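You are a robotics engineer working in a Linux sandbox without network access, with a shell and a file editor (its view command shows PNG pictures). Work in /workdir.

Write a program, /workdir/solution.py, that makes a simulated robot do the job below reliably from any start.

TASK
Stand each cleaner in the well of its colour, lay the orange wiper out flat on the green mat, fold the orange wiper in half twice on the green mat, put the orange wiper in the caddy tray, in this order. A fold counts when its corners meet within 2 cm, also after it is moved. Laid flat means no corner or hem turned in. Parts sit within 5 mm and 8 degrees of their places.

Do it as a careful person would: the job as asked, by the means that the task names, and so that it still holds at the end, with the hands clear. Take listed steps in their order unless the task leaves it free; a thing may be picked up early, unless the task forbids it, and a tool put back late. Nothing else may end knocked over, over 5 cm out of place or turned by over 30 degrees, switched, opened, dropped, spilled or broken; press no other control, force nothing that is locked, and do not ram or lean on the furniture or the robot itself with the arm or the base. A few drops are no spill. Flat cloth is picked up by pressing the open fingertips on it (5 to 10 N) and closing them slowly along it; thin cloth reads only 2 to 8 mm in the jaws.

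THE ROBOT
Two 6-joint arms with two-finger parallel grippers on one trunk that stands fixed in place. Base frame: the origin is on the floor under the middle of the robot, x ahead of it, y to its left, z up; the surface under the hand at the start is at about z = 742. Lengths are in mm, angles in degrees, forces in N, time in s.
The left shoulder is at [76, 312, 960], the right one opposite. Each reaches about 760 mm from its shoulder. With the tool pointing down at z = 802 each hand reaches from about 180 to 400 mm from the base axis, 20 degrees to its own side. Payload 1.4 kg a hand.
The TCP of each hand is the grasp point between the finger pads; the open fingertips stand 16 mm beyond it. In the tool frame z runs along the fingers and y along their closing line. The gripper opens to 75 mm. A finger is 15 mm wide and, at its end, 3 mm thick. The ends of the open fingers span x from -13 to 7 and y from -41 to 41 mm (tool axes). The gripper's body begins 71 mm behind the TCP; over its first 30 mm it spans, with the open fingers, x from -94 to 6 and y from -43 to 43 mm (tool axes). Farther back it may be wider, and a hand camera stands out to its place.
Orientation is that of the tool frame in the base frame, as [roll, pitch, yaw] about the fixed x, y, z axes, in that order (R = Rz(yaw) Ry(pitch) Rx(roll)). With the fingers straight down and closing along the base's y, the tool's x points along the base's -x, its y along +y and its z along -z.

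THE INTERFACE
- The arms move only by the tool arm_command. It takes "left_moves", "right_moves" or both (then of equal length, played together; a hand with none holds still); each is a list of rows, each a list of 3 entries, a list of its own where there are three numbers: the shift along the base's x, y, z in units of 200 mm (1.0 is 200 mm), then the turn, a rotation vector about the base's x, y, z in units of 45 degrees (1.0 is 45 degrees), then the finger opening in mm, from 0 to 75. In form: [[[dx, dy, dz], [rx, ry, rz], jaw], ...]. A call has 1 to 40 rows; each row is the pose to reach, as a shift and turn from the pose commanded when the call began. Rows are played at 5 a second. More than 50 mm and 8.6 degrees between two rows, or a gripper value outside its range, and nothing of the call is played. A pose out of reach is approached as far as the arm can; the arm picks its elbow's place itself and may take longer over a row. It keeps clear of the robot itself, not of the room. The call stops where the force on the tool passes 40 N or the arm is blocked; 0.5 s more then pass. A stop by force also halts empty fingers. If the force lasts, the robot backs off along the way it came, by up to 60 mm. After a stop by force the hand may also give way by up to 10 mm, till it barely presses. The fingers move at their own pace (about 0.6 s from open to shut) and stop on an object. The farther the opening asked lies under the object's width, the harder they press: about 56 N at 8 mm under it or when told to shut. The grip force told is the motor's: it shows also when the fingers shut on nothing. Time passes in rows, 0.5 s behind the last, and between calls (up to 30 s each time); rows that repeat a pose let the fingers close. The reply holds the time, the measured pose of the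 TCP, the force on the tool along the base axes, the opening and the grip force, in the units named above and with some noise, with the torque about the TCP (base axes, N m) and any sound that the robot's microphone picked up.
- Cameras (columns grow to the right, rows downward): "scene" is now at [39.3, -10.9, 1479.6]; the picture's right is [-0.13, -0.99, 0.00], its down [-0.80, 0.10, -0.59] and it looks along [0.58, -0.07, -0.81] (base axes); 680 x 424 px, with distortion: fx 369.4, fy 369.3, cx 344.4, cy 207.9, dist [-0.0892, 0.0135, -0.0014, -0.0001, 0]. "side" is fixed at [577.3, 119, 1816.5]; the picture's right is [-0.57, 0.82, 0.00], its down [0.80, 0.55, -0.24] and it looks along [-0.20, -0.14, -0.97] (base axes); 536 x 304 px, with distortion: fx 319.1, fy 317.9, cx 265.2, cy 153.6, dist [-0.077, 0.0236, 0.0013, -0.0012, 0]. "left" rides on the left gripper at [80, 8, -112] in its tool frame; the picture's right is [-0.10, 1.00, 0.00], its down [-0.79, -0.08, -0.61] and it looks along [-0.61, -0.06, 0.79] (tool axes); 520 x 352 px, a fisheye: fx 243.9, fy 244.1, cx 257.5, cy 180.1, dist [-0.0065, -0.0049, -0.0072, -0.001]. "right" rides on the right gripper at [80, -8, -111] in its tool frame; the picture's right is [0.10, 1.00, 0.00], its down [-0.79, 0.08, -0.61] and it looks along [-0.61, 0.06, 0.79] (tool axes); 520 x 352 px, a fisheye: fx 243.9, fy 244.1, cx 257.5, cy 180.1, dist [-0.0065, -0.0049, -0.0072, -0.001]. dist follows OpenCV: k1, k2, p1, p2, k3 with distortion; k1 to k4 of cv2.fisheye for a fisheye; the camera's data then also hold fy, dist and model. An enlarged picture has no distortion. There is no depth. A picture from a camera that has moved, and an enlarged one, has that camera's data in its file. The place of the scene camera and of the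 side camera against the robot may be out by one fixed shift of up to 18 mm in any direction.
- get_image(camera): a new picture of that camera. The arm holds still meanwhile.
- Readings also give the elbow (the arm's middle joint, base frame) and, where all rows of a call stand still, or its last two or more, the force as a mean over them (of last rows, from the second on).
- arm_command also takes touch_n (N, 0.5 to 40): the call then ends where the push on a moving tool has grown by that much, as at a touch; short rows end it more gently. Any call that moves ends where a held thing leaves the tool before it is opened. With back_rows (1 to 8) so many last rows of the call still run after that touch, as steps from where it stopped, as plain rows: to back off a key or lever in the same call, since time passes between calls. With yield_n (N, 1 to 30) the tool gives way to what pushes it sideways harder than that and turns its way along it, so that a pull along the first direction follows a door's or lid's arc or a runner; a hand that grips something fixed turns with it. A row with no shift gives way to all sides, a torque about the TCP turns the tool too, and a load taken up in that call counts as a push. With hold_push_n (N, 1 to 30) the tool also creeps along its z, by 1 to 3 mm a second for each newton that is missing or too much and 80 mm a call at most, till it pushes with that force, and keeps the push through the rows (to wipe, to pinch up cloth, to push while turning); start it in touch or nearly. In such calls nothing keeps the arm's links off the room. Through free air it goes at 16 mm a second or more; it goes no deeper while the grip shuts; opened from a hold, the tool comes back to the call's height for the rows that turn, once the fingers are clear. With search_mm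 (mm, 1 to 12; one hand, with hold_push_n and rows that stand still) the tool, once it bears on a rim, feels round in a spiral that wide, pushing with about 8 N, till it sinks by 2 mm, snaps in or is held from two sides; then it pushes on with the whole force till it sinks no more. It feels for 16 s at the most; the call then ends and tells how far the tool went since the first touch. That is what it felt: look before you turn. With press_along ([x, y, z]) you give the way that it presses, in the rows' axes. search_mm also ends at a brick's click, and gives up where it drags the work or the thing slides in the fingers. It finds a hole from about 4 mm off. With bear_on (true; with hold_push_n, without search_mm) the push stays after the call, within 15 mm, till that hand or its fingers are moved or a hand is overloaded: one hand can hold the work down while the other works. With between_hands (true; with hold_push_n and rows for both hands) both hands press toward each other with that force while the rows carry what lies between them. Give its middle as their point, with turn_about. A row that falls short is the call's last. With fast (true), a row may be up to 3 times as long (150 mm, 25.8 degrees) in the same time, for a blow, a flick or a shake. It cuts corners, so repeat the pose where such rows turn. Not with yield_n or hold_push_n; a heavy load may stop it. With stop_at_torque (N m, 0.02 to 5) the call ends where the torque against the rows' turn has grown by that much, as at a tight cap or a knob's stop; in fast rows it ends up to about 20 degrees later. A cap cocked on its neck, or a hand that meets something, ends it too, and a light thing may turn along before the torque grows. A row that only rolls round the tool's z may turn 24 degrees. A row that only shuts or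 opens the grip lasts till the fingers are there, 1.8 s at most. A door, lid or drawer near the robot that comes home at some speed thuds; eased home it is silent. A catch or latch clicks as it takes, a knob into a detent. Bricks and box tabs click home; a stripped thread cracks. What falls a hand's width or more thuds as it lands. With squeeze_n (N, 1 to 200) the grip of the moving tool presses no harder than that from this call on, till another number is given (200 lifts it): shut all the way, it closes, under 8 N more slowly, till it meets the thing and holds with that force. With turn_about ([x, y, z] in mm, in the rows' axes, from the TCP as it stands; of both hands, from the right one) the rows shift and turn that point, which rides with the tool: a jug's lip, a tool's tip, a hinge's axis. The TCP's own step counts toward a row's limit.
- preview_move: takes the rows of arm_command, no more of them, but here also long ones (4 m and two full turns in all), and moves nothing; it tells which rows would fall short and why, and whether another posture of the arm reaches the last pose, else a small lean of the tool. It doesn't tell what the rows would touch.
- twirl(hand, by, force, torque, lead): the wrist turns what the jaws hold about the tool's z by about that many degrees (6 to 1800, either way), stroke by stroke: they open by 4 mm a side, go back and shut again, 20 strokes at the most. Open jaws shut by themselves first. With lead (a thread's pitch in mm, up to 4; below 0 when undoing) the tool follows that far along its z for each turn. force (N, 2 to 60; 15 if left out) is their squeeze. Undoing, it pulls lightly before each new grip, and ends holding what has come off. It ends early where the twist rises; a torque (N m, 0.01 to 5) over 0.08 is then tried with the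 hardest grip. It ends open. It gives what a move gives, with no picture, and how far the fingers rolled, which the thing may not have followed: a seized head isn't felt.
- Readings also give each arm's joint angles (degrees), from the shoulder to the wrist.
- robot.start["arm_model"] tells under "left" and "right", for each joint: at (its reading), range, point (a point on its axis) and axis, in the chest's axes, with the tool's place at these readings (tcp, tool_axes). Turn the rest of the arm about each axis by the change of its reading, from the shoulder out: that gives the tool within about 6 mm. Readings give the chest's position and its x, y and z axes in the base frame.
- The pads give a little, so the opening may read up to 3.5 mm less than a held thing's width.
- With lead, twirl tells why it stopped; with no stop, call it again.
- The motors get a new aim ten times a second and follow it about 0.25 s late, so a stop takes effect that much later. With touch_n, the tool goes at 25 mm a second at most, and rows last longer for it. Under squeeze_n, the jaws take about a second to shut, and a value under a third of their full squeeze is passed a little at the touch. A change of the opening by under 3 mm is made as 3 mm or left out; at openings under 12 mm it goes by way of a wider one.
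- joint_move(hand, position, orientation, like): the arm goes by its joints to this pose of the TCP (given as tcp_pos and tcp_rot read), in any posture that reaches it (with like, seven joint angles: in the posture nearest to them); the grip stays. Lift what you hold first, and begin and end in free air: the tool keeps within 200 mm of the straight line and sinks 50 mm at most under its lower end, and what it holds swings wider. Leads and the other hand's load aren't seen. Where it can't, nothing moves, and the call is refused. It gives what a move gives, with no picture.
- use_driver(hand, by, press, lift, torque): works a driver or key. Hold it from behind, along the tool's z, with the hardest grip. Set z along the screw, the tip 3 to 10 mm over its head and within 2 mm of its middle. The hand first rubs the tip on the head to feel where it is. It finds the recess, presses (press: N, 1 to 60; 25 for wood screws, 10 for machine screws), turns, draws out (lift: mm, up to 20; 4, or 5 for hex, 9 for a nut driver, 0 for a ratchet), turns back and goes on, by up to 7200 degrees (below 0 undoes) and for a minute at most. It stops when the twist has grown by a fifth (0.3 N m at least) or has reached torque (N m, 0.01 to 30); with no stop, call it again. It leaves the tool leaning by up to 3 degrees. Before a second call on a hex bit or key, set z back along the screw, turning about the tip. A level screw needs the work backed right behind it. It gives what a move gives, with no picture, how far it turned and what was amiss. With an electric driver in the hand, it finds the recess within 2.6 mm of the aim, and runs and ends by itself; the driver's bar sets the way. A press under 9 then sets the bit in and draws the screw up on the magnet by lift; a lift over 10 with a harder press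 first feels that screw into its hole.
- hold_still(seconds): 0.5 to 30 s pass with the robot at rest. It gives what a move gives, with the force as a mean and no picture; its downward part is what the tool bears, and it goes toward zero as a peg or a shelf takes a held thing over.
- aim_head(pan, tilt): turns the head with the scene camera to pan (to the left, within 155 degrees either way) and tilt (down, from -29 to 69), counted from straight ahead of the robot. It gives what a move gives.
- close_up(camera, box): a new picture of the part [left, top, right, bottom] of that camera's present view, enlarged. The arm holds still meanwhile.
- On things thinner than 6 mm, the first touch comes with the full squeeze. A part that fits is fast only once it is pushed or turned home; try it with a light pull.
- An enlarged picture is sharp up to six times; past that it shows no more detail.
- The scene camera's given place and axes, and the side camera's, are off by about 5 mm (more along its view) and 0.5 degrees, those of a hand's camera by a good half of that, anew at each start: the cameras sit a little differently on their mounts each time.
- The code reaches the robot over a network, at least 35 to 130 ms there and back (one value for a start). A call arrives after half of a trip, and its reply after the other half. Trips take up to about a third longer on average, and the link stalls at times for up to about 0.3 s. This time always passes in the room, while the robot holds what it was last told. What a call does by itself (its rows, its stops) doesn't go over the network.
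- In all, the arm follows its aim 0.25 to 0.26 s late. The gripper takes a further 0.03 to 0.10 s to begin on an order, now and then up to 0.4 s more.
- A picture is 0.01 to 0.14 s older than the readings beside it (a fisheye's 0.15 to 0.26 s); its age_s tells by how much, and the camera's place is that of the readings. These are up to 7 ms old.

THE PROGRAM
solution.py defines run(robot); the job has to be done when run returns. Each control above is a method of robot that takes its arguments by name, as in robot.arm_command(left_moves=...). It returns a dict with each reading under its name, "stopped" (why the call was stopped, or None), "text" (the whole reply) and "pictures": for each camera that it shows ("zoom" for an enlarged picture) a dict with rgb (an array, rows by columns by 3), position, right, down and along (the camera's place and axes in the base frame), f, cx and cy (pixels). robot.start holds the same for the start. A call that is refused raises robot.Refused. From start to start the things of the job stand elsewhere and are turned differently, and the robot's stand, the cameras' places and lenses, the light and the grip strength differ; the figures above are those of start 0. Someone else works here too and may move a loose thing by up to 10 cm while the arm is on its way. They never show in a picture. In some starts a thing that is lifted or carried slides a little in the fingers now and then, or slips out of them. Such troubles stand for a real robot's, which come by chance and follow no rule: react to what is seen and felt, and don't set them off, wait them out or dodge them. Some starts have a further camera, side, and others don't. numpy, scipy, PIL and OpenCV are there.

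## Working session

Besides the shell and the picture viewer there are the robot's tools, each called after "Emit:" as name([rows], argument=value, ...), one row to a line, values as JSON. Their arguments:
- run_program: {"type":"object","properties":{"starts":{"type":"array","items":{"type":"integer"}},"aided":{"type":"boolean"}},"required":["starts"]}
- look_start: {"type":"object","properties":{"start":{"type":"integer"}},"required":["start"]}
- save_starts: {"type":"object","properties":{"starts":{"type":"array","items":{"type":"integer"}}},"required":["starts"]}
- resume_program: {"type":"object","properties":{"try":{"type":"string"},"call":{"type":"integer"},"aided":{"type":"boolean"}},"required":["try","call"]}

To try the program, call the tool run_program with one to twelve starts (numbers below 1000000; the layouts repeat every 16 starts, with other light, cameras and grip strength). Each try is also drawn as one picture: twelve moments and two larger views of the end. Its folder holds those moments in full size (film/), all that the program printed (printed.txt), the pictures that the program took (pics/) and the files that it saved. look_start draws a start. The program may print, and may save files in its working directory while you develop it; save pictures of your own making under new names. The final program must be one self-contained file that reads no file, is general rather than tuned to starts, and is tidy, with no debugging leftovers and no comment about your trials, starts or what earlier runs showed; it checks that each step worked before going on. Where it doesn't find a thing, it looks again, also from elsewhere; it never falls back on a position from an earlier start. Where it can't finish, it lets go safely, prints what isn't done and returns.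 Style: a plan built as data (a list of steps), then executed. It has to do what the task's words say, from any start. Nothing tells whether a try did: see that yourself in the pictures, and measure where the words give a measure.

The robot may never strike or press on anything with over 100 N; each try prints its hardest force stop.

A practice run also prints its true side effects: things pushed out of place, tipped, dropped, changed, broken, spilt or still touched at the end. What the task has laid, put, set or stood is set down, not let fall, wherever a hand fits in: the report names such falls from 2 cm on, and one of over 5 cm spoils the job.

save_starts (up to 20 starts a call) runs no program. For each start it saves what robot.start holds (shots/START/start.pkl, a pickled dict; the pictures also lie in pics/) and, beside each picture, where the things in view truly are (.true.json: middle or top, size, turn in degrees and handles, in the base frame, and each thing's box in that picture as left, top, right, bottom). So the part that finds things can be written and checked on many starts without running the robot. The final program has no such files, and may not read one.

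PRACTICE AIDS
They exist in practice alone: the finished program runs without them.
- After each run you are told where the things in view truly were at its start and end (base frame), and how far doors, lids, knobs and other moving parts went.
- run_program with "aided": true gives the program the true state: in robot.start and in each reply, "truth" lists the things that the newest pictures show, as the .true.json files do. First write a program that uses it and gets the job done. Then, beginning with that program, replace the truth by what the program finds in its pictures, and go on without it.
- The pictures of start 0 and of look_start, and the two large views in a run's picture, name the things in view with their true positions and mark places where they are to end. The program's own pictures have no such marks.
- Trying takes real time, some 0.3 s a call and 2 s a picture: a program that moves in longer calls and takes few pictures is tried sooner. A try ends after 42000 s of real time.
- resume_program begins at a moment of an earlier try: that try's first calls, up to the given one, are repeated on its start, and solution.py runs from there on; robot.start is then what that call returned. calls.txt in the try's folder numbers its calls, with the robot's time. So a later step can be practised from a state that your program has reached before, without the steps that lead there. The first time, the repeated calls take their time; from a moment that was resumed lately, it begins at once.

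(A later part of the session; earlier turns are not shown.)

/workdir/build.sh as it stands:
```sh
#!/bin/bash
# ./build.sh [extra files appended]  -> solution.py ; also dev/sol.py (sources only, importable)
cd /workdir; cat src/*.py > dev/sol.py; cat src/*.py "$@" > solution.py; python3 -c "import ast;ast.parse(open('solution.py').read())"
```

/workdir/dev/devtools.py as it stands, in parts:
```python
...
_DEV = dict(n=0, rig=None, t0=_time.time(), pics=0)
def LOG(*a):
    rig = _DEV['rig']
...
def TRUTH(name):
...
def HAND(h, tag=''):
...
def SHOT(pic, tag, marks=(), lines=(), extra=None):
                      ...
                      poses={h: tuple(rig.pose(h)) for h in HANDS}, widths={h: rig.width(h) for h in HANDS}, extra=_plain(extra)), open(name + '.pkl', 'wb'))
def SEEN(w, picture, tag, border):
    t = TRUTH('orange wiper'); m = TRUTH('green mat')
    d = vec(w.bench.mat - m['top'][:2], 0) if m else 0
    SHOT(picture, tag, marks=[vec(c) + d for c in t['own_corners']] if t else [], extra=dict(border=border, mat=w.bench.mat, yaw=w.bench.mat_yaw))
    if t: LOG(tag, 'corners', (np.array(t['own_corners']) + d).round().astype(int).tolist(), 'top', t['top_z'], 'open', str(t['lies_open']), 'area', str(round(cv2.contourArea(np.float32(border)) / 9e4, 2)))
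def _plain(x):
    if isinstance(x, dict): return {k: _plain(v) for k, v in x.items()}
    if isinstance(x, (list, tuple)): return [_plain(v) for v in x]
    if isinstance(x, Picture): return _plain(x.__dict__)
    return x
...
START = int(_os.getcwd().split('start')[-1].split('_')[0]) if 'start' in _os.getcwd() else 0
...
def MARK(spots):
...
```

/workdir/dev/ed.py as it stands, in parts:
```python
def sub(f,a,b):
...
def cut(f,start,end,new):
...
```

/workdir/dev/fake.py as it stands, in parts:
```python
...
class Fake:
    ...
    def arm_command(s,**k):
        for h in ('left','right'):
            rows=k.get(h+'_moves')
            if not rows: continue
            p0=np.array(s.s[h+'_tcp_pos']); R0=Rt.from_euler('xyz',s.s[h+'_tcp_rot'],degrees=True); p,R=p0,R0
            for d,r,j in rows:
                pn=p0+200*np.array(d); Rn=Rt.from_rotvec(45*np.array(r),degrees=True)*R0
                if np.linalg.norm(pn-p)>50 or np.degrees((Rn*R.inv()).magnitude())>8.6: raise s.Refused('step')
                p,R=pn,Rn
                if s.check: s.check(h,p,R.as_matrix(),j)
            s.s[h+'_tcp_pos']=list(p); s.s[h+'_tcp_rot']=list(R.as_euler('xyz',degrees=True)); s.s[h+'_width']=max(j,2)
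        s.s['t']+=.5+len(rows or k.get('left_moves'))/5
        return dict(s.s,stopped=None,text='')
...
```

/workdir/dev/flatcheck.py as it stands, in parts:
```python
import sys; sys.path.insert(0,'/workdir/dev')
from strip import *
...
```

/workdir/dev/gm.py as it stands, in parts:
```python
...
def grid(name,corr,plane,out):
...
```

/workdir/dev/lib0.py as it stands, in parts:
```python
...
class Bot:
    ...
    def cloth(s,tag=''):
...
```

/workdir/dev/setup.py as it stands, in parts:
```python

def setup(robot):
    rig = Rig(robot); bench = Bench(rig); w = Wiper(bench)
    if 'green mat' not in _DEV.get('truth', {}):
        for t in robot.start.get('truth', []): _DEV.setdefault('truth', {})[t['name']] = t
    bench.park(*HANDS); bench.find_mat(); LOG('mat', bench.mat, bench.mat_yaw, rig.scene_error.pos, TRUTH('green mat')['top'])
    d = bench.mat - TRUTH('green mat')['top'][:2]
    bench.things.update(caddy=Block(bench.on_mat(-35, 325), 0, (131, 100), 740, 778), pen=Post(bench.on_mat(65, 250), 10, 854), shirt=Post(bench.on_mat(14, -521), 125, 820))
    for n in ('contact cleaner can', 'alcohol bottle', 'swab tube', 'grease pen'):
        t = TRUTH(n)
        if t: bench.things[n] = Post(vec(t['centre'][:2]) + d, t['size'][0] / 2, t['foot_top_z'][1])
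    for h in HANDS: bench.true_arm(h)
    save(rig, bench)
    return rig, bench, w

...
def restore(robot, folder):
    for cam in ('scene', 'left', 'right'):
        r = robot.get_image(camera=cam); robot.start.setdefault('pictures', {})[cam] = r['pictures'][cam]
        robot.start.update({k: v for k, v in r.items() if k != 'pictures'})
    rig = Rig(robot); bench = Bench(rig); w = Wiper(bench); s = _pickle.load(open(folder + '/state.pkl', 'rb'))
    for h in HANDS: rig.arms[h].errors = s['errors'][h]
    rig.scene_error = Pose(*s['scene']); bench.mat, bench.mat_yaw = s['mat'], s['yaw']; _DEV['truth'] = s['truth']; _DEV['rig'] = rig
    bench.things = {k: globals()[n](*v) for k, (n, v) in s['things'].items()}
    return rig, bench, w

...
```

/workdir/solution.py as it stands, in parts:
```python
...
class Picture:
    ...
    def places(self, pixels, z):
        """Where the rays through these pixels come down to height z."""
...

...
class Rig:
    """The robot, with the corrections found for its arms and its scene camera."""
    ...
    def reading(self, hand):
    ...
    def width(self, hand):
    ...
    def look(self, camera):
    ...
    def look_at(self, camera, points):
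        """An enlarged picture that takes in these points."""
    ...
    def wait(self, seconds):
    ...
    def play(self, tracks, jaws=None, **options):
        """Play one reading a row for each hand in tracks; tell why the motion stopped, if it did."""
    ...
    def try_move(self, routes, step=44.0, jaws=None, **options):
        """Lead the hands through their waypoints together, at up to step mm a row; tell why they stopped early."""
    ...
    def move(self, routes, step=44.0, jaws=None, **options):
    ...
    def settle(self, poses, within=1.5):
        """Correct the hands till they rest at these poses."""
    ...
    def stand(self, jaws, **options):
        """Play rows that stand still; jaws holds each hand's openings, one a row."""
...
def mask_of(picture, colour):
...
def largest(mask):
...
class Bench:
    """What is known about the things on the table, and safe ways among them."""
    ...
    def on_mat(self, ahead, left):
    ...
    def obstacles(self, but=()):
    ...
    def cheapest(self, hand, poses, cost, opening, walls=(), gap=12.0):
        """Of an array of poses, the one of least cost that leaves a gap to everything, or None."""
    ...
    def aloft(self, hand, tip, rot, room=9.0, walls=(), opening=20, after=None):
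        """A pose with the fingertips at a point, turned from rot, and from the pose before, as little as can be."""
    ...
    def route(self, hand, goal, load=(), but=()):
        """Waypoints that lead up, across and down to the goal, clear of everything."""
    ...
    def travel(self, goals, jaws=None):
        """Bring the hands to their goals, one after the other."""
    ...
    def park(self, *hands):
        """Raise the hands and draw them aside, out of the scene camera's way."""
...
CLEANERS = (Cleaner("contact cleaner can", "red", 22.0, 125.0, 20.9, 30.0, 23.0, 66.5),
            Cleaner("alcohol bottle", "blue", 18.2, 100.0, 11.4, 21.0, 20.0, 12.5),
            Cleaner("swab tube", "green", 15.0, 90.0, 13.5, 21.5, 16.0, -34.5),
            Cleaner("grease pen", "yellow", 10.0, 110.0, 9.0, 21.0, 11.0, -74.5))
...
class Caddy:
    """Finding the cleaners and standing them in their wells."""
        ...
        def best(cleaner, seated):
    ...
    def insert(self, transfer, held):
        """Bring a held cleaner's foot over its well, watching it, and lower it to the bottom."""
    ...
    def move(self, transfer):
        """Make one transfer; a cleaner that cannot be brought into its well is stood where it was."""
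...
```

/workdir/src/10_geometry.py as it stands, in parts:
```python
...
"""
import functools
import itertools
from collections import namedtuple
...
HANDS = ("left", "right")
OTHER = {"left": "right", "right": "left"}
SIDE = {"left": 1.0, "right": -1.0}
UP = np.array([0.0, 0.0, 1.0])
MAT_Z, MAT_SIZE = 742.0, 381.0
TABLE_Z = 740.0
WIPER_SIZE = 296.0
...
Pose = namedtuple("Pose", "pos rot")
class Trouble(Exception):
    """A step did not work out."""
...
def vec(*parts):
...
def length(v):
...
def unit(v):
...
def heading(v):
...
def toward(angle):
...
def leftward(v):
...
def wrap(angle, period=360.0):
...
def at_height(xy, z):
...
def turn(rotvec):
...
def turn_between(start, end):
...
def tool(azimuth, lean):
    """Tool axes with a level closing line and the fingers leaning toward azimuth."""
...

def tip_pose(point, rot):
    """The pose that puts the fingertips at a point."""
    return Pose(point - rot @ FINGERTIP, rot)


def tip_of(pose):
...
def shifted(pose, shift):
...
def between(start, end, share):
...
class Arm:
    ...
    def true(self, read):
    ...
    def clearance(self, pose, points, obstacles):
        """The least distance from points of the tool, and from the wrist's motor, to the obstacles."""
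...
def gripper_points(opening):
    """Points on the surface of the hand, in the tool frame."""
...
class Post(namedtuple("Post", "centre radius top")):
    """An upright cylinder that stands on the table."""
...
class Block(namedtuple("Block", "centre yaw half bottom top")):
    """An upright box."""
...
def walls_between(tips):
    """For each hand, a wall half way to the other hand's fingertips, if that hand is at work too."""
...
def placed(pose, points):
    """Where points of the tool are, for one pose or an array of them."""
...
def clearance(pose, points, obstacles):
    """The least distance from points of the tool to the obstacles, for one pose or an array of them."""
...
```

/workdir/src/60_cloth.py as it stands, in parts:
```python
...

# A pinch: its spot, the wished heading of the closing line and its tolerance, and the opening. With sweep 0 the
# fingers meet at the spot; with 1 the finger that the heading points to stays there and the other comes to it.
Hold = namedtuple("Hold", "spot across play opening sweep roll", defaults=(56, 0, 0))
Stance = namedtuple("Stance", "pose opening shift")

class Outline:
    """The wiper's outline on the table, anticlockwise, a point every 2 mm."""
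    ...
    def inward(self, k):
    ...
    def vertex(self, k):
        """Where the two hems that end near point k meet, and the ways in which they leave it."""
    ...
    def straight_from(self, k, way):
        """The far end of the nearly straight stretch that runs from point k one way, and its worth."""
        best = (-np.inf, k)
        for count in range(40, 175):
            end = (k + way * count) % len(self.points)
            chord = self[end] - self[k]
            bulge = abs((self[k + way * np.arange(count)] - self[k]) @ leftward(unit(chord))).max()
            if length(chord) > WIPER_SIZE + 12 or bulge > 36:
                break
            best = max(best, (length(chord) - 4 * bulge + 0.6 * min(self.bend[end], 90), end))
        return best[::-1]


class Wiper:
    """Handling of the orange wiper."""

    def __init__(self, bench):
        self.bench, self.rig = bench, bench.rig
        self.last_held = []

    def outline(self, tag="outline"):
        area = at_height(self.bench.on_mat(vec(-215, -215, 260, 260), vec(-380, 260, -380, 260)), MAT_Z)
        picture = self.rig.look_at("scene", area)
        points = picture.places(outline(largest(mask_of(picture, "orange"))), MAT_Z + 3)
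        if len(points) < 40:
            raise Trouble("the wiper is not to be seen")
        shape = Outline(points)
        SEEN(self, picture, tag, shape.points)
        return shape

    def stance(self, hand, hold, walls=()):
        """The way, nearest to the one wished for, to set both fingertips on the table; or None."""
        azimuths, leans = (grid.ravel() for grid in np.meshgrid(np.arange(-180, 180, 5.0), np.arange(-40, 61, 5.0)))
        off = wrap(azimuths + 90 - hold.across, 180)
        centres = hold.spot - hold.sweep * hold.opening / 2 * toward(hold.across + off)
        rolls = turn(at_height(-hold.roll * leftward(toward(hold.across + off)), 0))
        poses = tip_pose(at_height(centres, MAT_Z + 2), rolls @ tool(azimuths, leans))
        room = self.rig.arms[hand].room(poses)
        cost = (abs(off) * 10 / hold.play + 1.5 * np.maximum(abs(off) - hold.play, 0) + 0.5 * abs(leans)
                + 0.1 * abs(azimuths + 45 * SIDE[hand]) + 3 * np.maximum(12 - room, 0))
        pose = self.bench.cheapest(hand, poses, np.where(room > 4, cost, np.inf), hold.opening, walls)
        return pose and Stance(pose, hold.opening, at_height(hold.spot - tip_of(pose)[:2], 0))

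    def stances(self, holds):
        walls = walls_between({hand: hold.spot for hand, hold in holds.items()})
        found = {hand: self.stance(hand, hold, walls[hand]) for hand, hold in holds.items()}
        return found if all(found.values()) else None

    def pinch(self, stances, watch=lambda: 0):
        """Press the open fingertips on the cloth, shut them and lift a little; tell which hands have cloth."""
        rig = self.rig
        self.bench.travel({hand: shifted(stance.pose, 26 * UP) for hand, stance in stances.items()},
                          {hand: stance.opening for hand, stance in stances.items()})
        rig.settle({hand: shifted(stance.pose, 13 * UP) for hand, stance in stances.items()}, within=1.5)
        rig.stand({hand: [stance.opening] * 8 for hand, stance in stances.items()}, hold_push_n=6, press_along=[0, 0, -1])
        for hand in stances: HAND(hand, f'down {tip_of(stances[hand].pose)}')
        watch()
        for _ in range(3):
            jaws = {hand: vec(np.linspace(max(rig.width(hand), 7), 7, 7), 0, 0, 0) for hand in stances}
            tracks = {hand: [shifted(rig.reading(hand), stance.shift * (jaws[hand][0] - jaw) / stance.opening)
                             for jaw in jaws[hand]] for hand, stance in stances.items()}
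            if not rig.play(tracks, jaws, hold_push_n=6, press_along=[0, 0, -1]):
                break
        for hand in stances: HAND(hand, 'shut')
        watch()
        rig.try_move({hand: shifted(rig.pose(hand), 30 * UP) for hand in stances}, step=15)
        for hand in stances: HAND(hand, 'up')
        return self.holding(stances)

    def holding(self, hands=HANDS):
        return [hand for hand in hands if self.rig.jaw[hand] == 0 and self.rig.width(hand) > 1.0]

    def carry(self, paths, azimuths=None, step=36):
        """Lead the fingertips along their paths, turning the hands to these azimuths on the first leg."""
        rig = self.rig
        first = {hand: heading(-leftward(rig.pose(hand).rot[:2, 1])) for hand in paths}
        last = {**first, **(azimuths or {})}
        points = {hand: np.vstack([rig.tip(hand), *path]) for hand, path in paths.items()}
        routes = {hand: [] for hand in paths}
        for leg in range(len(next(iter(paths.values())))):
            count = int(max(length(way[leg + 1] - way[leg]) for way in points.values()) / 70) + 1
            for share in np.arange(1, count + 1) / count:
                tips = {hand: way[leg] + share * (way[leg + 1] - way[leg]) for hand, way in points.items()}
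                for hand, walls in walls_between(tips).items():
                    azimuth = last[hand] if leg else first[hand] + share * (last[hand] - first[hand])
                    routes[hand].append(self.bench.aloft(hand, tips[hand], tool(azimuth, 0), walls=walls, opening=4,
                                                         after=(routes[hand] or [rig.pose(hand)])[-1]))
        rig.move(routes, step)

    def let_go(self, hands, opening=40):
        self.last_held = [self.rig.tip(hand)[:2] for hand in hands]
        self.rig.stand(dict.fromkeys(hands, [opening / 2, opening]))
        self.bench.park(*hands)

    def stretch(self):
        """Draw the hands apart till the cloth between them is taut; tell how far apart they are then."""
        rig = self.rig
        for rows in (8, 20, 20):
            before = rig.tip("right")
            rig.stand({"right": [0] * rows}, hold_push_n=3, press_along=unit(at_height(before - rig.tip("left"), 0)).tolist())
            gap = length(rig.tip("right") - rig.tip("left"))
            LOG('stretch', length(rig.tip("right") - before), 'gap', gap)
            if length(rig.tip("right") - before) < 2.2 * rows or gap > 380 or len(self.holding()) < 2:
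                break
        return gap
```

```bash
cd /workdir && cp -r src /tmp/src_bak_038 && python - <<'E'
import sys; sys.path.insert(0,'/workdir/dev')
from ed import *
f='src/60_cloth.py'
cut(f,"# A pinch: its spot","Stance = ",'''# Where and how to set the fingertips down. The hand's azimuth may be off by about play, or by a whole period.
# With sweep 0 the fingers meet at the spot; with 1 or -1 the one to the left or right stays there, and the other,
# lowered by a roll of the hand, comes to it.
Hold = namedtuple("Hold", "spot azimuth play opening sweep lean period roll", defaults=(56, 0, 0, 180, 0))
''')
sub(f,'''        return best[::-1]

''','''        return best[::-1]

    def quad(self, ahead):
        """Where the lines along its four sides meet, seen toward ahead: near right, far right, far left, near left."""
        yaw = ahead + wrap(cv2.minAreaRect(np.float32(self.points))[2] - ahead, 90)
        normals = toward(yaw + vec(180, 270, 0, 90))
        out = self.points @ normals.T
        nearest, lines = np.argmax(out - out.max(axis=0), axis=1), []
        for side, normal in enumerate(normals):
            points = self.points[nearest == side]
            along = points @ leftward(normal)
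            points = points[abs(along - (along.max() + along.min()) / 2) < 0.42 * np.ptp(along) + 1]
            way, point = cv2.fitLine(np.float32(points), cv2.DIST_L1, 0, 0.01, 0.01).reshape(2, 2)
            normal = leftward(way) if abs(way @ normal) < 0.5 else normal
            lines.append(vec(normal, -normal @ point))
        meets = np.cross(lines, np.roll(lines, -1, axis=0))
        return meets[:, :2] / meets[:, 2:]

    def nearest(self, place):
        return self.points[np.argmin(length(self.points - place[..., None, :]), axis=-1)]

''')
cut(f,"class Wiper:",None,'''class Wiper:
    """Seeing, pinching and carrying the orange wiper."""

    def __init__(self, bench):
        self.bench, self.rig = bench, bench.rig

    def outline(self):
        area = at_height(self.bench.on_mat(vec(-215, -215, 260, 260), vec(-380, 260, -380, 260)), MAT_Z)
        picture = self.rig.look_at("scene", area)
        points = picture.places(outline(largest(mask_of(picture, "orange"))), MAT_Z + 3)
        if len(points) < 40:
            raise Trouble("the wiper is not to be seen")
        SEEN(self, picture, Outline(points))  #dev
        return Outline(points)

    def stance(self, hand, hold, walls=()):
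        """The way, nearest to the one wished for, to set both fingertips on the table; or None."""
        turns, tips = (grid.ravel() for grid in np.meshgrid(np.arange(-180, 180, 5.0), np.arange(-35, 36, 5.0)))
        off = wrap(turns, hold.period)
        staying = hold.sweep * toward(hold.azimuth + off + 90)
        rots = turn(at_height(-hold.roll * leftward(staying), 0)) @ tool(hold.azimuth + turns, hold.lean + tips)
        poses = tip_pose(at_height(hold.spot - hold.opening / 2 * staying, MAT_Z + 2), rots)
        room = self.rig.arms[hand].room(poses)
        cost = (abs(off) * 10 / hold.play + 1.5 * np.maximum(abs(off) - hold.play, 0) + 0.5 * abs(tips)
                + 0.1 * abs(wrap(hold.azimuth + turns) + 45 * SIDE[hand]) + 3 * np.maximum(min(12, 2 + hold.play) - room, 0))
        pose = self.bench.cheapest(hand, poses, np.where(room > 4, cost, np.inf), hold.opening, walls)
        return pose and Stance(pose, hold.opening, at_height(hold.spot - tip_of(pose)[:2], 0))

    def stances(self, holds):
        walls = walls_between({hand: hold.spot for hand, hold in holds.items()})
        found = {hand: self.stance(hand, hold, walls[hand]) for hand, hold in holds.items()}
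        if not all(found.values()):
            raise Trouble("the wiper lies where the hands have no room")
        return found

    def hover(self, stances, height=13):
        """Bring the fingertips to rest just above their spots."""
        self.bench.travel({hand: shifted(stance.pose, (height + 13) * UP) for hand, stance in stances.items()},
                          {hand: stance.opening for hand, stance in stances.items()})
        self.rig.settle({hand: shifted(stance.pose, height * UP) for hand, stance in stances.items()})

    def press(self, hands, force, rows=8, **options):
        self.rig.stand({hand: [self.rig.jaw[hand]] * rows for hand in hands},
                       hold_push_n=force, press_along=[0, 0, -1], **options)

    def rub(self, hand, shift, force=2):
        """Move a hand along the table while it presses on it."""
        start, count = self.rig.reading(hand), 2 + int(length(shift) / 7)
        self.rig.play({hand: [shifted(start, vec(share * shift, 0)) for share in np.arange(1, count + 1) / count]},
                      hold_push_n=force, press_along=[0, 0, -1])

    def raise_hands(self, hands, height=30):
        self.rig.try_move({hand: shifted(self.rig.pose(hand), height * UP) for hand in hands}, step=15)

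    def pinch(self, stances, height=13):
        """Press the open fingertips on the cloth, shut them and lift a little; tell whether all have cloth."""
        rig = self.rig
        self.hover(stances, height)
        self.press(stances, 6)
        for hand in stances: HAND(hand, f'down {tip_of(stances[hand].pose)}')  #dev
        for _ in range(3):
            jaws = {hand: vec(np.linspace(max(rig.width(hand), 7), 7, 7), 0, 0, 0) for hand in stances}
            tracks = {hand: [shifted(rig.reading(hand), stance.shift * (jaws[hand][0] - jaw) / stance.opening)
                             for jaw in jaws[hand]] for hand, stance in stances.items()}
            if not rig.play(tracks, jaws, hold_push_n=6, press_along=[0, 0, -1]):
                break
        for hand in stances: HAND(hand, 'shut')  #dev
        self.raise_hands(stances)
        return self.holds(stances)

    def holds(self, hands=HANDS):
        return all(self.rig.jaw[hand] == 0 and self.rig.width(hand) > 0.8 for hand in hands)

    def lead(self, legs, step=30):
        """Lead the hands along; each leg tells for each of them where its fingertips are to be and its wished turn."""
        rig = self.rig
        routes = {hand: [rig.pose(hand)] for hand in legs[0]}
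        for start, end in zip([{hand: Pose(rig.tip(hand), rig.pose(hand).rot) for hand in routes}] + legs, legs):
            count = 1 + int(max(max(length(end[hand].pos - start[hand].pos) / 70,
                                    length(turn_between(start[hand].rot, end[hand].rot)) / 20) for hand in routes))
            for share in np.arange(1, count + 1) / count:
                wishes = {hand: between(start[hand], end[hand], share) for hand in routes}
                walls, limbs = walls_between({hand: wish.pos for hand, wish in wishes.items()}), []
                for hand in sorted(routes, key=lambda hand: -wishes[hand].pos[0]):
                    routes[hand].append(self.bench.aloft(hand, *wishes[hand], walls=walls[hand] + limbs, opening=4,
                                                         after=routes[hand][-1]))
                    limbs = rig.arms[hand].limbs(routes[hand][-1])
        rig.move({hand: route[1:] for hand, route in routes.items()}, step)

    def let_go(self, hands=HANDS):
        """Bring what the hands hold down to the mat, open them and draw them aside."""
        rig, bench = self.rig, self.bench
        laden = [hand for hand in hands if self.holds([hand])]
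        if laden:
            middle = np.mean([rig.tip(hand) for hand in laden], axis=0)
            shift = (np.clip(middle[:2], bench.mat - 70, bench.mat + 70) - middle[:2]) * (middle[2] > MAT_Z + 60)
            with contextlib.suppress(Trouble):
                self.lead([{hand: Pose(at_height(rig.tip(hand)[:2] + shift, z), rig.pose(hand).rot) for hand in laden}
                           for z in (middle[2], MAT_Z + 20)])
        rig.stand({hand: [max(rig.jaw[hand], opening) for opening in (20, 40)] for hand in hands})
        bench.park(*sorted(hands, key=lambda hand: rig.tip(hand)[0]))
''')
sub('src/10_geometry.py','import functools\n','import contextlib\nimport functools\n')
open('src/70_spread.py','w').write('''

class Spreader(Wiper):
    """Opening the crumpled wiper and laying it out flat."""

    def __init__(self, bench):
        super().__init__(bench)
        self.last_held = []

    def target(self):
        """The place on the mat for the flat wiper, where both hands can work on it."""
        x, y = self.bench.mat
        return vec(max(375, x - 25), np.clip(-130, y - 35, y + 35))

    def drag(self, shape):
        """Lift the wiper by one end and draw it across the mat, so that a corner trails behind."""
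        rig, (_, y) = self.rig, self.bench.mat
        free = (np.min([length(shape.points - place) for place in self.last_held], axis=0) if self.last_held
                else length(shape.points - shape.middle) - 0.5 * np.maximum(shape.points[:, 0] - shape.middle[0], 0))
        k = np.argmax(free + 0.3 * np.clip(shape.bend, 0, 90) - 2 * np.maximum(215 - shape.points[:, 0], 0)
                      - 2 * np.maximum(shape.points[:, 1] - y - 170, 0))
        hold = Hold(shape[k] + 20 * shape.inward(k), heading(shape.inward(k)) - 90, 60)
        if not self.pinch(self.stances({"right": hold})):
            self.last_held = [hold.spot]
            raise Trouble("the fingers have missed the wiper")
        leftwards = shape.middle[1] < y - 110
        path = ((-320, 420), (-210, 370), (160, 40), (172, 18)) if leftwards else ((170, 410), (60, 360), (-305, 40), (-320, 18))
        rot = tool(azimuth_of(rig.pose("right")), 0)
        self.lead([{"right": Pose(tip, rot)} for tip in
                   [at_height(rig.tip("right"), 950)] + [vec(365, y + left, MAT_Z + up) for left, up in path[:1]]], 36)
        self.lead([{"right": Pose(vec(365, y + left, MAT_Z + up), rot)} for left, up in path[1:]], 36)
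        self.last_held = [rig.tip("right")[:2]]
        self.let_go(["right"])

    @staticmethod
    def hold_at(shape, k, other, depth):
        """How to take the outline at point k, with the other hand at the place other."""
        along = unit(other - shape[k])
        if shape.bend[k] <= 45:
            return Hold(shape[k] + (8 + depth) * shape.inward(k) + 25 * (shape.bend[k] < -10) * along, heading(along), 45)
        corner, *hems = shape.vertex(k)
        side, held = sorted(hems, key=lambda hem: abs(hem @ along))
        corner = corner + depth * unit(side + held)
        if shape.share < 0.66:
            return Hold(corner + 14 * unit(side + held), heading(side + held) - 90, 30)
        return Hold(corner + 11 * held + 24 * side, heading(side) - 90, 12, opening=46, sweep=1)

    def pair(self, shape, depth):
        """Stances at the two points that are most likely the ends of one hem, or None."""
        def freedom(k):
            return min([280] + [length(shape[k] - place) for place in self.last_held])

        found = []
        for (k, flaw), way in itertools.product(shape.corners(), (1, -1)):
            end, worth = shape.straight_from(k, way)
            skew = abs(wrap(heading(shape[end] - shape[k]) - 90, 180))
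            found.append((0.3 * worth + 0.2 * freedom(k) + 0.12 * freedom(end) - flaw - 0.15 * skew, k, end))
        for score, k, end in sorted(found, reverse=True):
            holds = sorted([self.hold_at(shape, k, shape[end], depth), self.hold_at(shape, end, shape[k], depth)],
                           key=lambda hold: -hold.spot[1])
            span = holds[0].spot - holds[1].spot
            if score > 60 and length(span) > 95 and abs(heading(span) - 90) < 85:
                with contextlib.suppress(Trouble):
                    LOG('PAIR', score, span); MARK([h.spot for h in holds])  #dev
                    return self.stances(dict(zip(HANDS, holds)))
        return None

    def stretch(self):
        """Draw the hands apart till the cloth between them is taut; tell how far apart they are then."""
        rig = self.rig
        for rows in (8, 20, 20):
            before = rig.tip("right")
            rig.stand({"right": [0] * rows}, hold_push_n=3, press_along=unit(at_height(before - rig.tip("left"), 0)).tolist())
            gap = length(rig.tip("right") - rig.tip("left"))
            LOG('stretch', length(rig.tip("right") - before), 'gap', gap)  #dev
            if not self.holds():
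                raise Trouble("the wiper has slipped out of the fingers")
            if length(rig.tip("right") - before) < 2.2 * rows or gap > 380:
                break
        return gap

    def lay(self, stances):
        """Take the wiper up with both hands, let it hang open and draw it onto the mat."""
        rig, target = self.rig, self.target()
        if not self.pinch(stances):
            raise Trouble("the fingers have missed the wiper")
        span = rig.tip("left") - rig.tip("right")
        azimuth = azimuth_of(rig.pose("right")) + wrap(90 - heading(span))
        rots = {"left": tool(-85, 0), "right": tool(85 if azimuth > -10 else -85, 0)}

        def leg(x, gap, height):
            y = target[1] if gap > 220 else max(target[1], self.bench.mat[1] + 125 - gap / 2)
            return {hand: Pose(vec(x, y + SIDE[hand] * gap / 2, MAT_Z + height), rots[hand]) for hand in HANDS}

        def drop(gap):
            return np.hypot(280, max(265 - gap, 0))

        self.lead([{hand: Pose(at_height(rig.tip(hand), MAT_Z + 120), tool(azimuth_of(rig.pose(hand)), 0)) for hand in HANDS},
                   leg(430, length(span) - 8, drop(length(span)) + 25)], 36)
        gap = self.stretch() - 3
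        end = target[0] - 135 if gap > 220 else 262
        self.lead([leg(600, gap, drop(gap) + 10)], 25)
        rig.wait(0.8)
        self.lead([leg(545, gap, drop(gap) - 15), leg(end + 35, gap, 30), leg(end, gap, 13)], 26)
        self.last_held = [rig.tip(hand)[:2] for hand in HANDS]
        rig.try_move({hand: shifted(rig.pose(hand), vec(-18, 20 * SIDE[hand], 0)) for hand in HANDS}, 8, dict.fromkeys(HANDS, 16))
        self.bench.park(*HANDS)

    def smooth(self, shape, flawed):
        """Stroke the flawed corners outward with one hand, while the other holds the opposite corner down."""
        rig, corners = self.rig, shape.quad(0)
        cuts = length(shape.nearest(corners) - corners)
        for ends in ({"left": 3, "right": 1}, {"left": 2, "right": 0}):
            if not flawed[list(ends.values())].any():
                continue
            holds, strokes = {}, {}
            for hand, k in ends.items():
                hems = corners[k] - corners[[k - 1, k - 3]]
                lacks = np.maximum(WIPER_SIZE - 4 - length(hems), 0)
                holds[hand] = Hold(corners[k] + (lacks + 12) @ unit(hems), 0, 360, opening=0)
                strokes[hand] = (2 * lacks + 34 + 1.2 * cuts[k]) @ unit(hems)
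            stances = {hand: stance._replace(pose=shifted(stance.pose, vec(-strokes[hand], 0)))
                       for hand, stance in self.stances(holds).items()}
            self.hover(stances, 9)
            for hand in (hand for hand in HANDS if flawed[ends[hand]]):
                rig.settle({hand: shifted(stance.pose, 9 * UP) for hand, stance in stances.items()}, 6)
                self.press(HANDS, 5, 6)
                self.press([OTHER[hand]], 8, 2, bear_on=True)
                HAND(hand, 'stroke'); HAND(OTHER[hand], 'pin')  #dev
                self.rub(hand, strokes[hand])
                HAND(hand, 'stroked'); HAND(OTHER[hand], 'pin')  #dev
                self.raise_hands(HANDS, 18)
        self.bench.park(*HANDS)

    def flaws(self, shape):
        """For each corner, whether it or a hem that ends there is not out flat; None if the wiper is not laid out at all."""
        corners = shape.quad(0)
        hems = np.roll(corners, -1, axis=0) - corners
        if shape.share < 0.8 or length(shape.middle - self.target()) > 55 or abs(heading(hems[0] - hems[2])) > 15:
            return None
        short = length(hems) < WIPER_SIZE - (13 if shape.share > 0.945 else 0)
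        LOG('sides', length(hems), 'cuts', length(shape.nearest(corners) - corners))  #dev
        return short | np.roll(short, 1) | (length(shape.nearest(corners) - corners) > 7)

    def spread(self):
        """Lay the wiper out flat on the mat."""
        mishaps = smoothed = 0
        for attempt in range(24):
            shape = self.outline()
            flawed = self.flaws(shape)
            if flawed is not None and not flawed.any() and smoothed:
                return
            LIMIT(self)  #dev
            try:
                if flawed is not None and smoothed < (2 if shape.share > 0.9 else 1):
                    smoothed += 1
                    TAG('smooth')  #dev
                    self.smooth(shape, flawed | (smoothed == 1))
                    continue
                smoothed = 0
                stances = attempt and mishaps < 2 and self.pair(shape, 8 * mishaps)
                TAG('lay' if stances else 'drag')  #dev
                if stances:
                    self.lay(stances)
                else:
                    self.drag(shape)
                mishaps = 0
            except Trouble as trouble:
                LOG('TROUBLE', trouble); TAG('trouble')  #dev
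                mishaps += 1
                self.let_go()
        raise Trouble("the wiper does not come to lie flat")
''')
sub('src/10_geometry.py','''def tip_pose(point, rot):''','''def azimuth_of(pose):
    return heading(-leftward(pose.rot[:2, 1]))


def tip_pose(point, rot):''')
open('src/80_fold.py','w').write('''

class Folder(Wiper):
    """Folding the flat wiper and putting it in the tray.

    For each fold the hands lift the wiper along the line of the fold, so that its halves hang side by side, and
    draw it down onto the mat."""

    FIRST, SECOND = 72.0, 30.0  # the headings from the open ends to the crease, after each fold

    def lay_double(self, crease, way, run, tilts, level=None):
        """Lift the ridge that the hands hold, and lay it at crease with its flaps trailing behind it along way."""
        rig = self.rig
        level = level or {hand: Pose(rig.tip(hand), rig.pose(hand).rot) for hand in HANDS}
        middle = (level["left"].pos + level["right"].pos) / 2
        swivel = wrap(heading(way) + 90 - heading(level["left"].pos - middle))

        def leg(place, height, share=1.0, tilt=0.0):
            spin = turn(share * swivel * UP)
            return {hand: Pose(at_height(place + (spin @ (pos - middle))[:2], MAT_Z + height),
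                               turn(vec(tilt * leftward(way), 0)) @ spin @ rot) for hand, (pos, rot) in level.items()}

        self.lead([leg(middle[:2], height, 0) for height in (70, 160)], 22)
        self.lead([leg(middle[:2] + share * (crease - run * way - middle[:2]), 160, share, share * tilts[0])
                   for share in (0.25, 0.5, 0.75, 1)] + [leg(crease - run * way, 139, 1, tilts[0])], 24)
        PEEK(self, 'hang', 'right')  #dev
        if not self.holds():
            raise Trouble("the wiper has slipped out of the fingers")
        self.lead([leg(crease - back * run * way, height, 1, np.interp(back, (0.2, 0.75), tilts[::-1]))
                   for back, height in ((0.75, 109), (0.46, 65), (0.18, 22), (0, 14))], 22)
        PEEK(self, 'laid', 'right')  #dev
        rig.stand(dict.fromkeys(HANDS, [15, 30]))
        self.lead([leg(crease + 25 * way, 60, 1, tilts[1])], 25)
        self.bench.park(*HANDS)

    def fold_once(self):
        corners = self.outline().quad(0)
        right, left = corners[:2].mean(axis=0), corners[2:].mean(axis=0)
        along = unit(left - right)
        FLAPS(self, right, along)  #dev
        if not self.pinch(self.stances({hand: Hold(spot, heading(-along), 3, opening=52, period=360)
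                                        for hand, spot in (("right", right + 10 * along), ("left", left - 10 * along))})):
            raise Trouble("the fingers have missed the wiper")
        y, way = self.bench.mat[1], toward(self.FIRST)
        self.lay_double(vec(384, np.clip(-135, y - 70, y + 75)) + 73 * way, way, 195, (20, 35))

    def fold_again(self):
        """Pinch the crease and lift it till both open hems rise in an arch, where the other hand can shut on them."""
        rig, shape = self.rig, self.outline()
        corners = shape.quad(self.FIRST)
        hem, crease = shape.nearest(np.array([corners[[0, 3]].mean(axis=0), corners[1:3].mean(axis=0)]))
        along = unit(crease - hem)
        FLAPS(self, hem, along)  #dev
        waiting = self.stances({"right": Hold(hem + 16 * along, heading(along), 3, opening=52, lean=36, period=360)})
        self.hover(waiting, 16)
        for depth in np.arange(3) * 3 + EDGE():
            spot = crease - depth * along
            if self.pinch(self.stances({"left": Hold(spot, heading(-along), 3, opening=54, lean=18, period=360)})):
                break
        else:
            raise Trouble("the fingers have missed the crease")
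        ARCH(self, 'pinched', hem, along)  #dev
        for height in (72, 87, 102):
            poses = {"left": tip_pose(at_height(spot - (height - 56) / 2 * along, MAT_Z + height), tool(heading(-along), 32)),
                     "right": shifted(waiting["right"].pose, 11 * UP)}
            rig.move(poses, step=10)
            rig.settle(poses)
            ARCH(self, 'arch', hem, along)  #dev
            rig.stand({"right": [0, 0]})
            ARCH(self, 'shut', hem, along)  #dev
            if 2.85 < rig.width("right") < 8:
                break
            rig.stand({"right": [52]})
        else:
            raise Trouble("the fingers do not get hold of both layers")
        tip, gap = rig.tip("left"), length(rig.tip("left") - rig.tip("right")) + 4
        level = {"left": Pose(tip, tool(heading(-along), 27)),
                 "right": Pose(tip - vec(gap * along, 0), tool(heading(along), 30))}
        rig.move({hand: tip_pose(*pose) for hand, pose in level.items()}, step=12)
        y = self.bench.mat[1]
        self.lay_double(vec(395, np.clip(-105, y - 45, y + 120)), toward(self.SECOND), 170, (0, 25), level)

    def slide_flap(self, spot, way, distance):
        """Push the upper flap toward the crease, or draw it away from it."""
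        rig = self.rig
        self.hover(self.stances({"right": Hold(spot, heading(way), 10, opening=70, period=360)}))
        self.press(["right"], 4, 6)
        start = rig.tip("right")
        for _ in range(3):
            missing = distance - (rig.tip("right") - start)[:2] @ way
            if missing * np.sign(distance) > 2:
                self.rub("right", (missing + 2 * np.sign(distance)) * way)
        LOG('slid', distance, rig.tip("right") - start)  #dev
        self.raise_hands(["right"])

    def stow(self):
        """Take the folded wiper by its crease and draw it over the rim into the tray."""
        rig, shape = self.rig, self.outline()
        corners = shape.quad(self.SECOND)
        crease, way = shape.nearest(corners[1:3].mean(axis=0)), leftward(unit(corners[1] - corners[2]))
        hold = Hold(crease - 24 * way, heading(way) - 90, 5, opening=40, sweep=-1, lean=5, period=360, roll=7)
        if not self.pinch(self.stances({"left": hold}), 17):
            raise Trouble("the fingers have missed the crease")
        PEEK(self, 'taken', 'left')  #dev
        tray, rot = self.bench.on_mat(-66, 325), rig.pose("left").rot
        swivel = wrap(self.bench.mat_yaw + 90 - heading(way))
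        start = vec(tray[0], min(shape.middle[1] + 110, tray[1] - 150))
        legs = [(between(Pose(hold.spot, rot), Pose(start, turn(swivel * UP) @ rot), share), 28) for share in (0.5, 1)]
        legs += [(Pose(tray + [0, left], legs[1][0].rot), height) for left, height in ((-125, 45), (-35, 48), (25, 30), (54, 16))]
        for (place, rot), height in legs:
            self.lead([{"left": Pose(at_height(place, MAT_Z + height), rot)}], 16)
            PEEK(self, 'tow', 'left')  #dev
        rig.stand({"left": [14, 26]})
        self.raise_hands(["left"], 50)
        self.bench.park("left")
''')
cut('dev/devtools.py','def SEEN(','def _plain','''def TAG(t): _DEV['tag'] = t
def TC(bench): return np.array(TRUTH('orange wiper')['own_corners']) + vec(bench.mat - TRUTH('green mat')['top'][:2], 0)
def DIST(tag, bench):
    t = TRUTH('orange wiper')
    if not t: return
    c = TC(bench); LOG(tag, 'C', c.round().astype(int).tolist(), 'd', [int(length(c[i] - c[j])) for i, j in ((0, 1), (1, 2), (2, 3), (3, 0), (0, 2), (1, 3))], 'top', t['top_z'], 'open', str(t['lies_open']))
def SEEN(w, picture, shape):
    tag = _DEV.pop('tag', 'look')
    SHOT(picture, tag, marks=TC(w.bench) if TRUTH('orange wiper') else [], extra=dict(border=shape.points, mat=w.bench.mat, yaw=w.bench.mat_yaw))
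    DIST(f'== {tag} {shape.share:.3f}', w.bench)
def PEEK(w, tag, hand): SHOT(w.rig.look(hand), tag); DIST(tag, w.bench); HAND(hand)
def ARCH(w, tag, a, u):
    SHOT(w.rig.look('right'), tag, extra=dict(a=a, u=u)); HAND('right', tag)
    if TRUTH('orange wiper'): LOG('   rel', ((TC(w.bench) - w.rig.tip('right')) @ np.array([vec(u, 0), vec(leftward(u), 0), UP]).T).round().astype(int).tolist(), 'top', _DEV['top'])
def FLAPS(w, a, u):
    if TRUTH('orange wiper'): _DEV['top'] = (TC(w.bench)[:, :2] - a) @ leftward(u) > 0; LOG('flaps', (TC(w.bench)[:, :2] - a) @ leftward(u))
def EDGE(): return 3 + 3 * (START % 2)
def LIMIT(w):
    if w.rig.state['t'] > _DEV.get('limit', 1e9): raise RuntimeError('time limit')
''')
open('dev/expP.py','w').write('''
def stagger(bench, way):
    c = TC(bench)[:, :2] @ way; return c[~_DEV['top']].mean() - c[_DEV['top']].mean()

def inspect(w, ahead, tag):
    rig, bench = w.rig, w.bench; TAG(tag); shape = w.outline(); q = shape.quad(ahead); way = leftward(unit(q[1] - q[2]))
    LOG('sides', length(q - np.roll(q, -1, 0)), 'stagger', stagger(bench, way)); more = dict(q=q, top=_DEV['top'], off=bench.mat - TRUTH('green mat')['top'][:2])
    SHOT(rig.look_at('scene', at_height(q + .25 * (q - shape.middle), 745)), tag + '_scene', extra=more)
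    spot, az = ((q[0] + q[3]) / 2, heading(way)) if ahead == w.FIRST else (q[0], heading(way) + 45)
    bench.travel({'right': bench.aloft('right', at_height(spot + 45 * toward(az), MAT_Z + 55), tool(az, 30))}, {'right': 75}); rig.wait(.5)
    SHOT(rig.look('right') if ahead == w.FIRST else rig.look_at('right', at_height(spot + 60 * toward(np.arange(4) * 90), 745)), tag + '_hand', extra=more)
    return shape, q, way

def square(w, ahead, tag):
    shape, q, way = inspect(w, ahead, tag); s = stagger(w.bench, way)
    if 9 < abs(s) < 60:
        w.slide_flap((q[1] + q[2]) / 2 - (80 + s / 2) * way + (15 if ahead == w.SECOND else 0) * leftward(way), way, s); w.bench.park('right'); inspect(w, ahead, tag + '2')
    w.bench.park('right')

def folds(bench, stage=1):
    w = Folder(bench); rig = w.rig
    if stage <= 1: w.fold_once(); square(w, w.FIRST, 'half')
    if stage <= 2: w.fold_again(); square(w, w.SECOND, 'quarter')
    w.stow(); SHOT(rig.look_at('scene', at_height(bench.on_mat(-66, 325) + 130 * toward(np.arange(4) * 90), 750)), 'tray'); DIST('tray', bench)

def run2(robot):
    rig, bench, w = setup(robot); _DEV['limit'] = 520
    Spreader(bench).spread(); folds(bench)
''')
sub('dev/setup.py',"    bench.things.update(caddy=Block(bench.on_mat(-35, 325), 0, (131, 100), 740, 778), pen=Post(bench.on_mat(65, 250), 10, 854), shirt=Post(bench.on_mat(14, -521), 125, 820))\n","    furnish(bench)\n")
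sub('dev/setup.py',"def setup(robot):","""def furnish(bench):
    for name, (ahead, left, half, top) in bench.NEIGHBOURS.items(): bench.things[name] = Block(bench.on_mat(ahead, left), 0, half, TABLE_Z, top)
    for c in CLEANERS: bench.things['seat ' + c.name] = Post(bench.on_mat(64, 327 + c.seat), c.radius, 744 + c.height)
    bench.things.pop('caddy', None)
    for name, (ahead, left, half, top) in Caddy.PARTS.items(): bench.things[name] = Block(bench.on_mat(64 + ahead, 327 + left), 0, half, TABLE_Z, top)

def setup(robot):""")
sub('dev/setup.py',"s['things'].items()}\n","s['things'].items()}; furnish(bench)\n")
E
cat > /tmp/dry/k.py <<'E'
import sys,time; sys.path[:0]=['/workdir','/workdir/dev']
import solution as S, numpy as np, os
from fake import Fake
from solution import *
if os.path.exists('dev.log'): os.remove('dev.log')
for n in 'MARK SHOT DIST HAND PEEK ARCH FLAPS'.split(): setattr(S,n,lambda *a,**k:0)
S.stagger=lambda *a:20; S._DEV['top']=0; S._DEV['truth']={'green mat':{'top':[0,0,0]}}
for st,mat in ((8,(360,-95)),(2,(410,-245)),(1,(360,-245)),(11,(360,-45)),(14,(410,-95))):
    r=Fake(st); rig=Rig(r); bench=Bench(rig); bench.mat=vec(mat); S._DEV['rig']=rig; furnish(bench)
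    P={h:rig.pose(h) for h in HANDS}; J={h:75 for h in HANDS}; worst=[99,99,99,99,0]; where=['']*5
    def check(h,p,R,j):
        P[h]=rig.arms[h].true(Pose(p,R)); J[h]=j; room=rig.arms[h].room(P[h]); c=rig.arms[h].clearance(P[h],gripper_points(j),bench.obstacles())
        g=KDTree(placed(P[OTHER[h]],gripper_points(J[OTHER[h]]))).query(placed(P[h],gripper_points(j)))[0].min()
        l=rig.arms[h].clearance(P[h],gripper_points(j),rig.arms[OTHER[h]].limbs(P[OTHER[h]]))
        for k,v in enumerate([room,c,g,l,-np.degrees(np.arccos(-P[h].rot[2,2]))]):
            if v<worst[k]: worst[k]=v; where[k]=f'{h[0]}{tip_of(P[h]).astype(int)}' if v<(3 if k<4 else -50) else ''
    r.check=check
    def arm_command(_f=r.arm_command,**k):
        if 'left_moves' in k and 'right_moves' in k:
            r.check=None; p0={h:rig.reading(h) for h in HANDS}; out=_f(**k); r.check=check
            for rows in zip(k['left_moves'],k['right_moves']):
                for h,(d,t,j) in zip(HANDS,rows): P[h]=rig.arms[h].true(Pose(p0[h].pos+200*vec(d),turn(45*vec(t))@p0[h].rot)); J[h]=j
                for h,(d,t,j) in zip(HANDS,rows): check(h,p0[h].pos+200*vec(d),turn(45*vec(t))@p0[h].rot,j)
            return out
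        return _f(**k)
    r.arm_command=arm_command
    def poly(pts):
        pts=np.array(pts,float); return Outline(np.vstack([np.linspace(a,b,int(length(b-a)/2),endpoint=False) for a,b in zip(pts,np.roll(pts,-1,0))]))
    def rect(c,yaw,a,b): return poly([c+i*a*toward(yaw)+j*b*toward(yaw+90) for i,j in ((-1,-1),(1,-1),(1,1),(-1,1))])
    sp=Spreader(bench); w=Folder(bench); y=mat[1]
    flat=rect(sp.target(),0,146,146); half=rect(vec(384,np.clip(-135,y-70,y+75)),72,73,146); quarter=rect(vec(395,np.clip(-105,y-45,y+120))-62*toward(30),30,73,73)
    bench.park(*HANDS); print(mat)
    for name,shape,f in (('drag',quarter,lambda:sp.drag(quarter)),('lay',flat,lambda:(setattr(sp,'last_held',[flat.middle+[-140,140],flat.middle+[-140,-140]]),sp.lay(sp.pair(flat,0)))),('smooth',flat,lambda:sp.smooth(flat,np.ones(4,bool))),('fold1',flat,w.fold_once),('sq1',half,lambda:square(w,w.FIRST,'')),('fold2',half,w.fold_again),('sq2',quarter,lambda:square(w,w.SECOND,'')),('stow',quarter,w.stow)):
        if len(sys.argv)>1 and name not in sys.argv: continue
        S.Wiper.outline=lambda self:shape; worst[:]=[99,99,99,99,0]; t=time.time(); t0=r.s['t']
        try: f()
        except Trouble as e: print(e); bench.park(*HANDS)
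        print('  ',name,round(r.s['t']-t0),'s room/clear/gap/limb/tilt',np.round(worst).astype(int),*where)
E
sed -i "s/=max(j,2)/=max(j,3)/" dev/fake.py; ./build.sh dev/devtools.py dev/setup.py dev/expP.py; cd /tmp/dry && timeout 550 python k.py 2>&1 | tail -50
```

```text
(360, -95)
   drag 22 s room/clear/gap/limb/tilt [  9   6  99  99 -42]     
   lay 34 s room/clear/gap/limb/tilt [  8   6  64  15 -50]     
   smooth 45 s room/clear/gap/limb/tilt [  9  18  65  47 -15]     
   fold1 31 s room/clear/gap/limb/tilt [  7  16  61  13 -35]     
   sq1 19 s room/clear/gap/limb/tilt [ 15  83  99  99 -30]     
   fold2 37 s room/clear/gap/limb/tilt [  9  29  23  58 -36]     
   sq2 20 s room/clear/gap/limb/tilt [ 15  50  99  99 -30]     
   stow 26 s room/clear/gap/limb/tilt [ 15  13  99  99 -17]     
(410, -245)
   drag 21 s room/clear/gap/limb/tilt [ 10   6  99  99 -35]     
   lay 36 s room/clear/gap/limb/tilt [  7  16  64  23 -58]     l[ 599  -80 1032]
   smooth 49 s room/clear/gap/limb/tilt [ 11  12  99  35 -30]     
   fold1 31 s room/clear/gap/limb/tilt [  9   0  61  13 -41]  l[277 -58 755]   
   sq1 19 s room/clear/gap/limb/tilt [ 15  67  99  99 -30]     
   fold2 38 s room/clear/gap/limb/tilt [  9   7  15  59 -36]     
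   sq2 20 s room/clear/gap/limb/tilt [ 15  50  99  99 -30]     
   stow 25 s room/clear/gap/limb/tilt [  7  17  99  99 -17]     
(360, -245)
   drag 21 s room/clear/gap/limb/tilt [ 10   6  99  99 -35]     
   lay 36 s room/clear/gap/limb/tilt [  4   6  64  23 -58]     l[ 599  -80 1032]
   smooth 48 s room/clear/gap/limb/tilt [-11  15  99  51 -30] l[249 -82 770]    
   fold1 32 s room/clear/gap/limb/tilt [  5   1  60  15 -41]  l[277 -58 755]   
   sq1 19 s room/clear/gap/limb/tilt [ 15  66  99  99 -30]     
   fold2 39 s room/clear/gap/limb/tilt [  7   8  12  59 -36]     
   sq2 20 s room/clear/gap/limb/tilt [ 15  47  99  99 -30]     
   stow 25 s room/clear/gap/limb/tilt [  7  13  99  99 -17]     
(360, -45)
   drag 23 s room/clear/gap/limb/tilt [  9   6  99  99 -50]     
   lay 34 s room/clear/gap/limb/tilt [  4   6  64  13 -42]     
   smooth 46 s room/clear/gap/limb/tilt [  9  18  55  33 -15]     
   fold1 31 s room/clear/gap/limb/tilt [ 10  16  60  13 -35]     
   sq1 19 s room/clear/gap/limb/tilt [ 15  65  99  99 -30]     
   fold2 37 s room/clear/gap/limb/tilt [ 10  29  23  64 -36]     
   sq2 20 s room/clear/gap/limb/tilt [ 15  50  99  99 -30]     
   stow 26 s room/clear/gap/limb/tilt [ 11  13  99  99 -12]     
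(410, -95)
   drag 22 s room/clear/gap/limb/tilt [  9   6  99  99 -42]     
   lay 34 s room/clear/gap/limb/tilt [  9   1  64  16 -50]  l[506   5 772]   
   smooth 46 s room/clear/gap/limb/tilt [ 10  13  72  63 -20]     
   fold1 32 s room/clear/gap/limb/tilt [  7  17  61  12 -35]     
   sq1 19 s room/clear/gap/limb/tilt [ 15  83  99  99 -30]     
   fold2 37 s room/clear/gap/limb/tilt [  9  29  23  58 -36]     
   sq2 20 s room/clear/gap/limb/tilt [ 15  50  99  99 -30]     
   stow 26 s room/clear/gap/limb/tilt [ 15  17  99  99 -17]     
```

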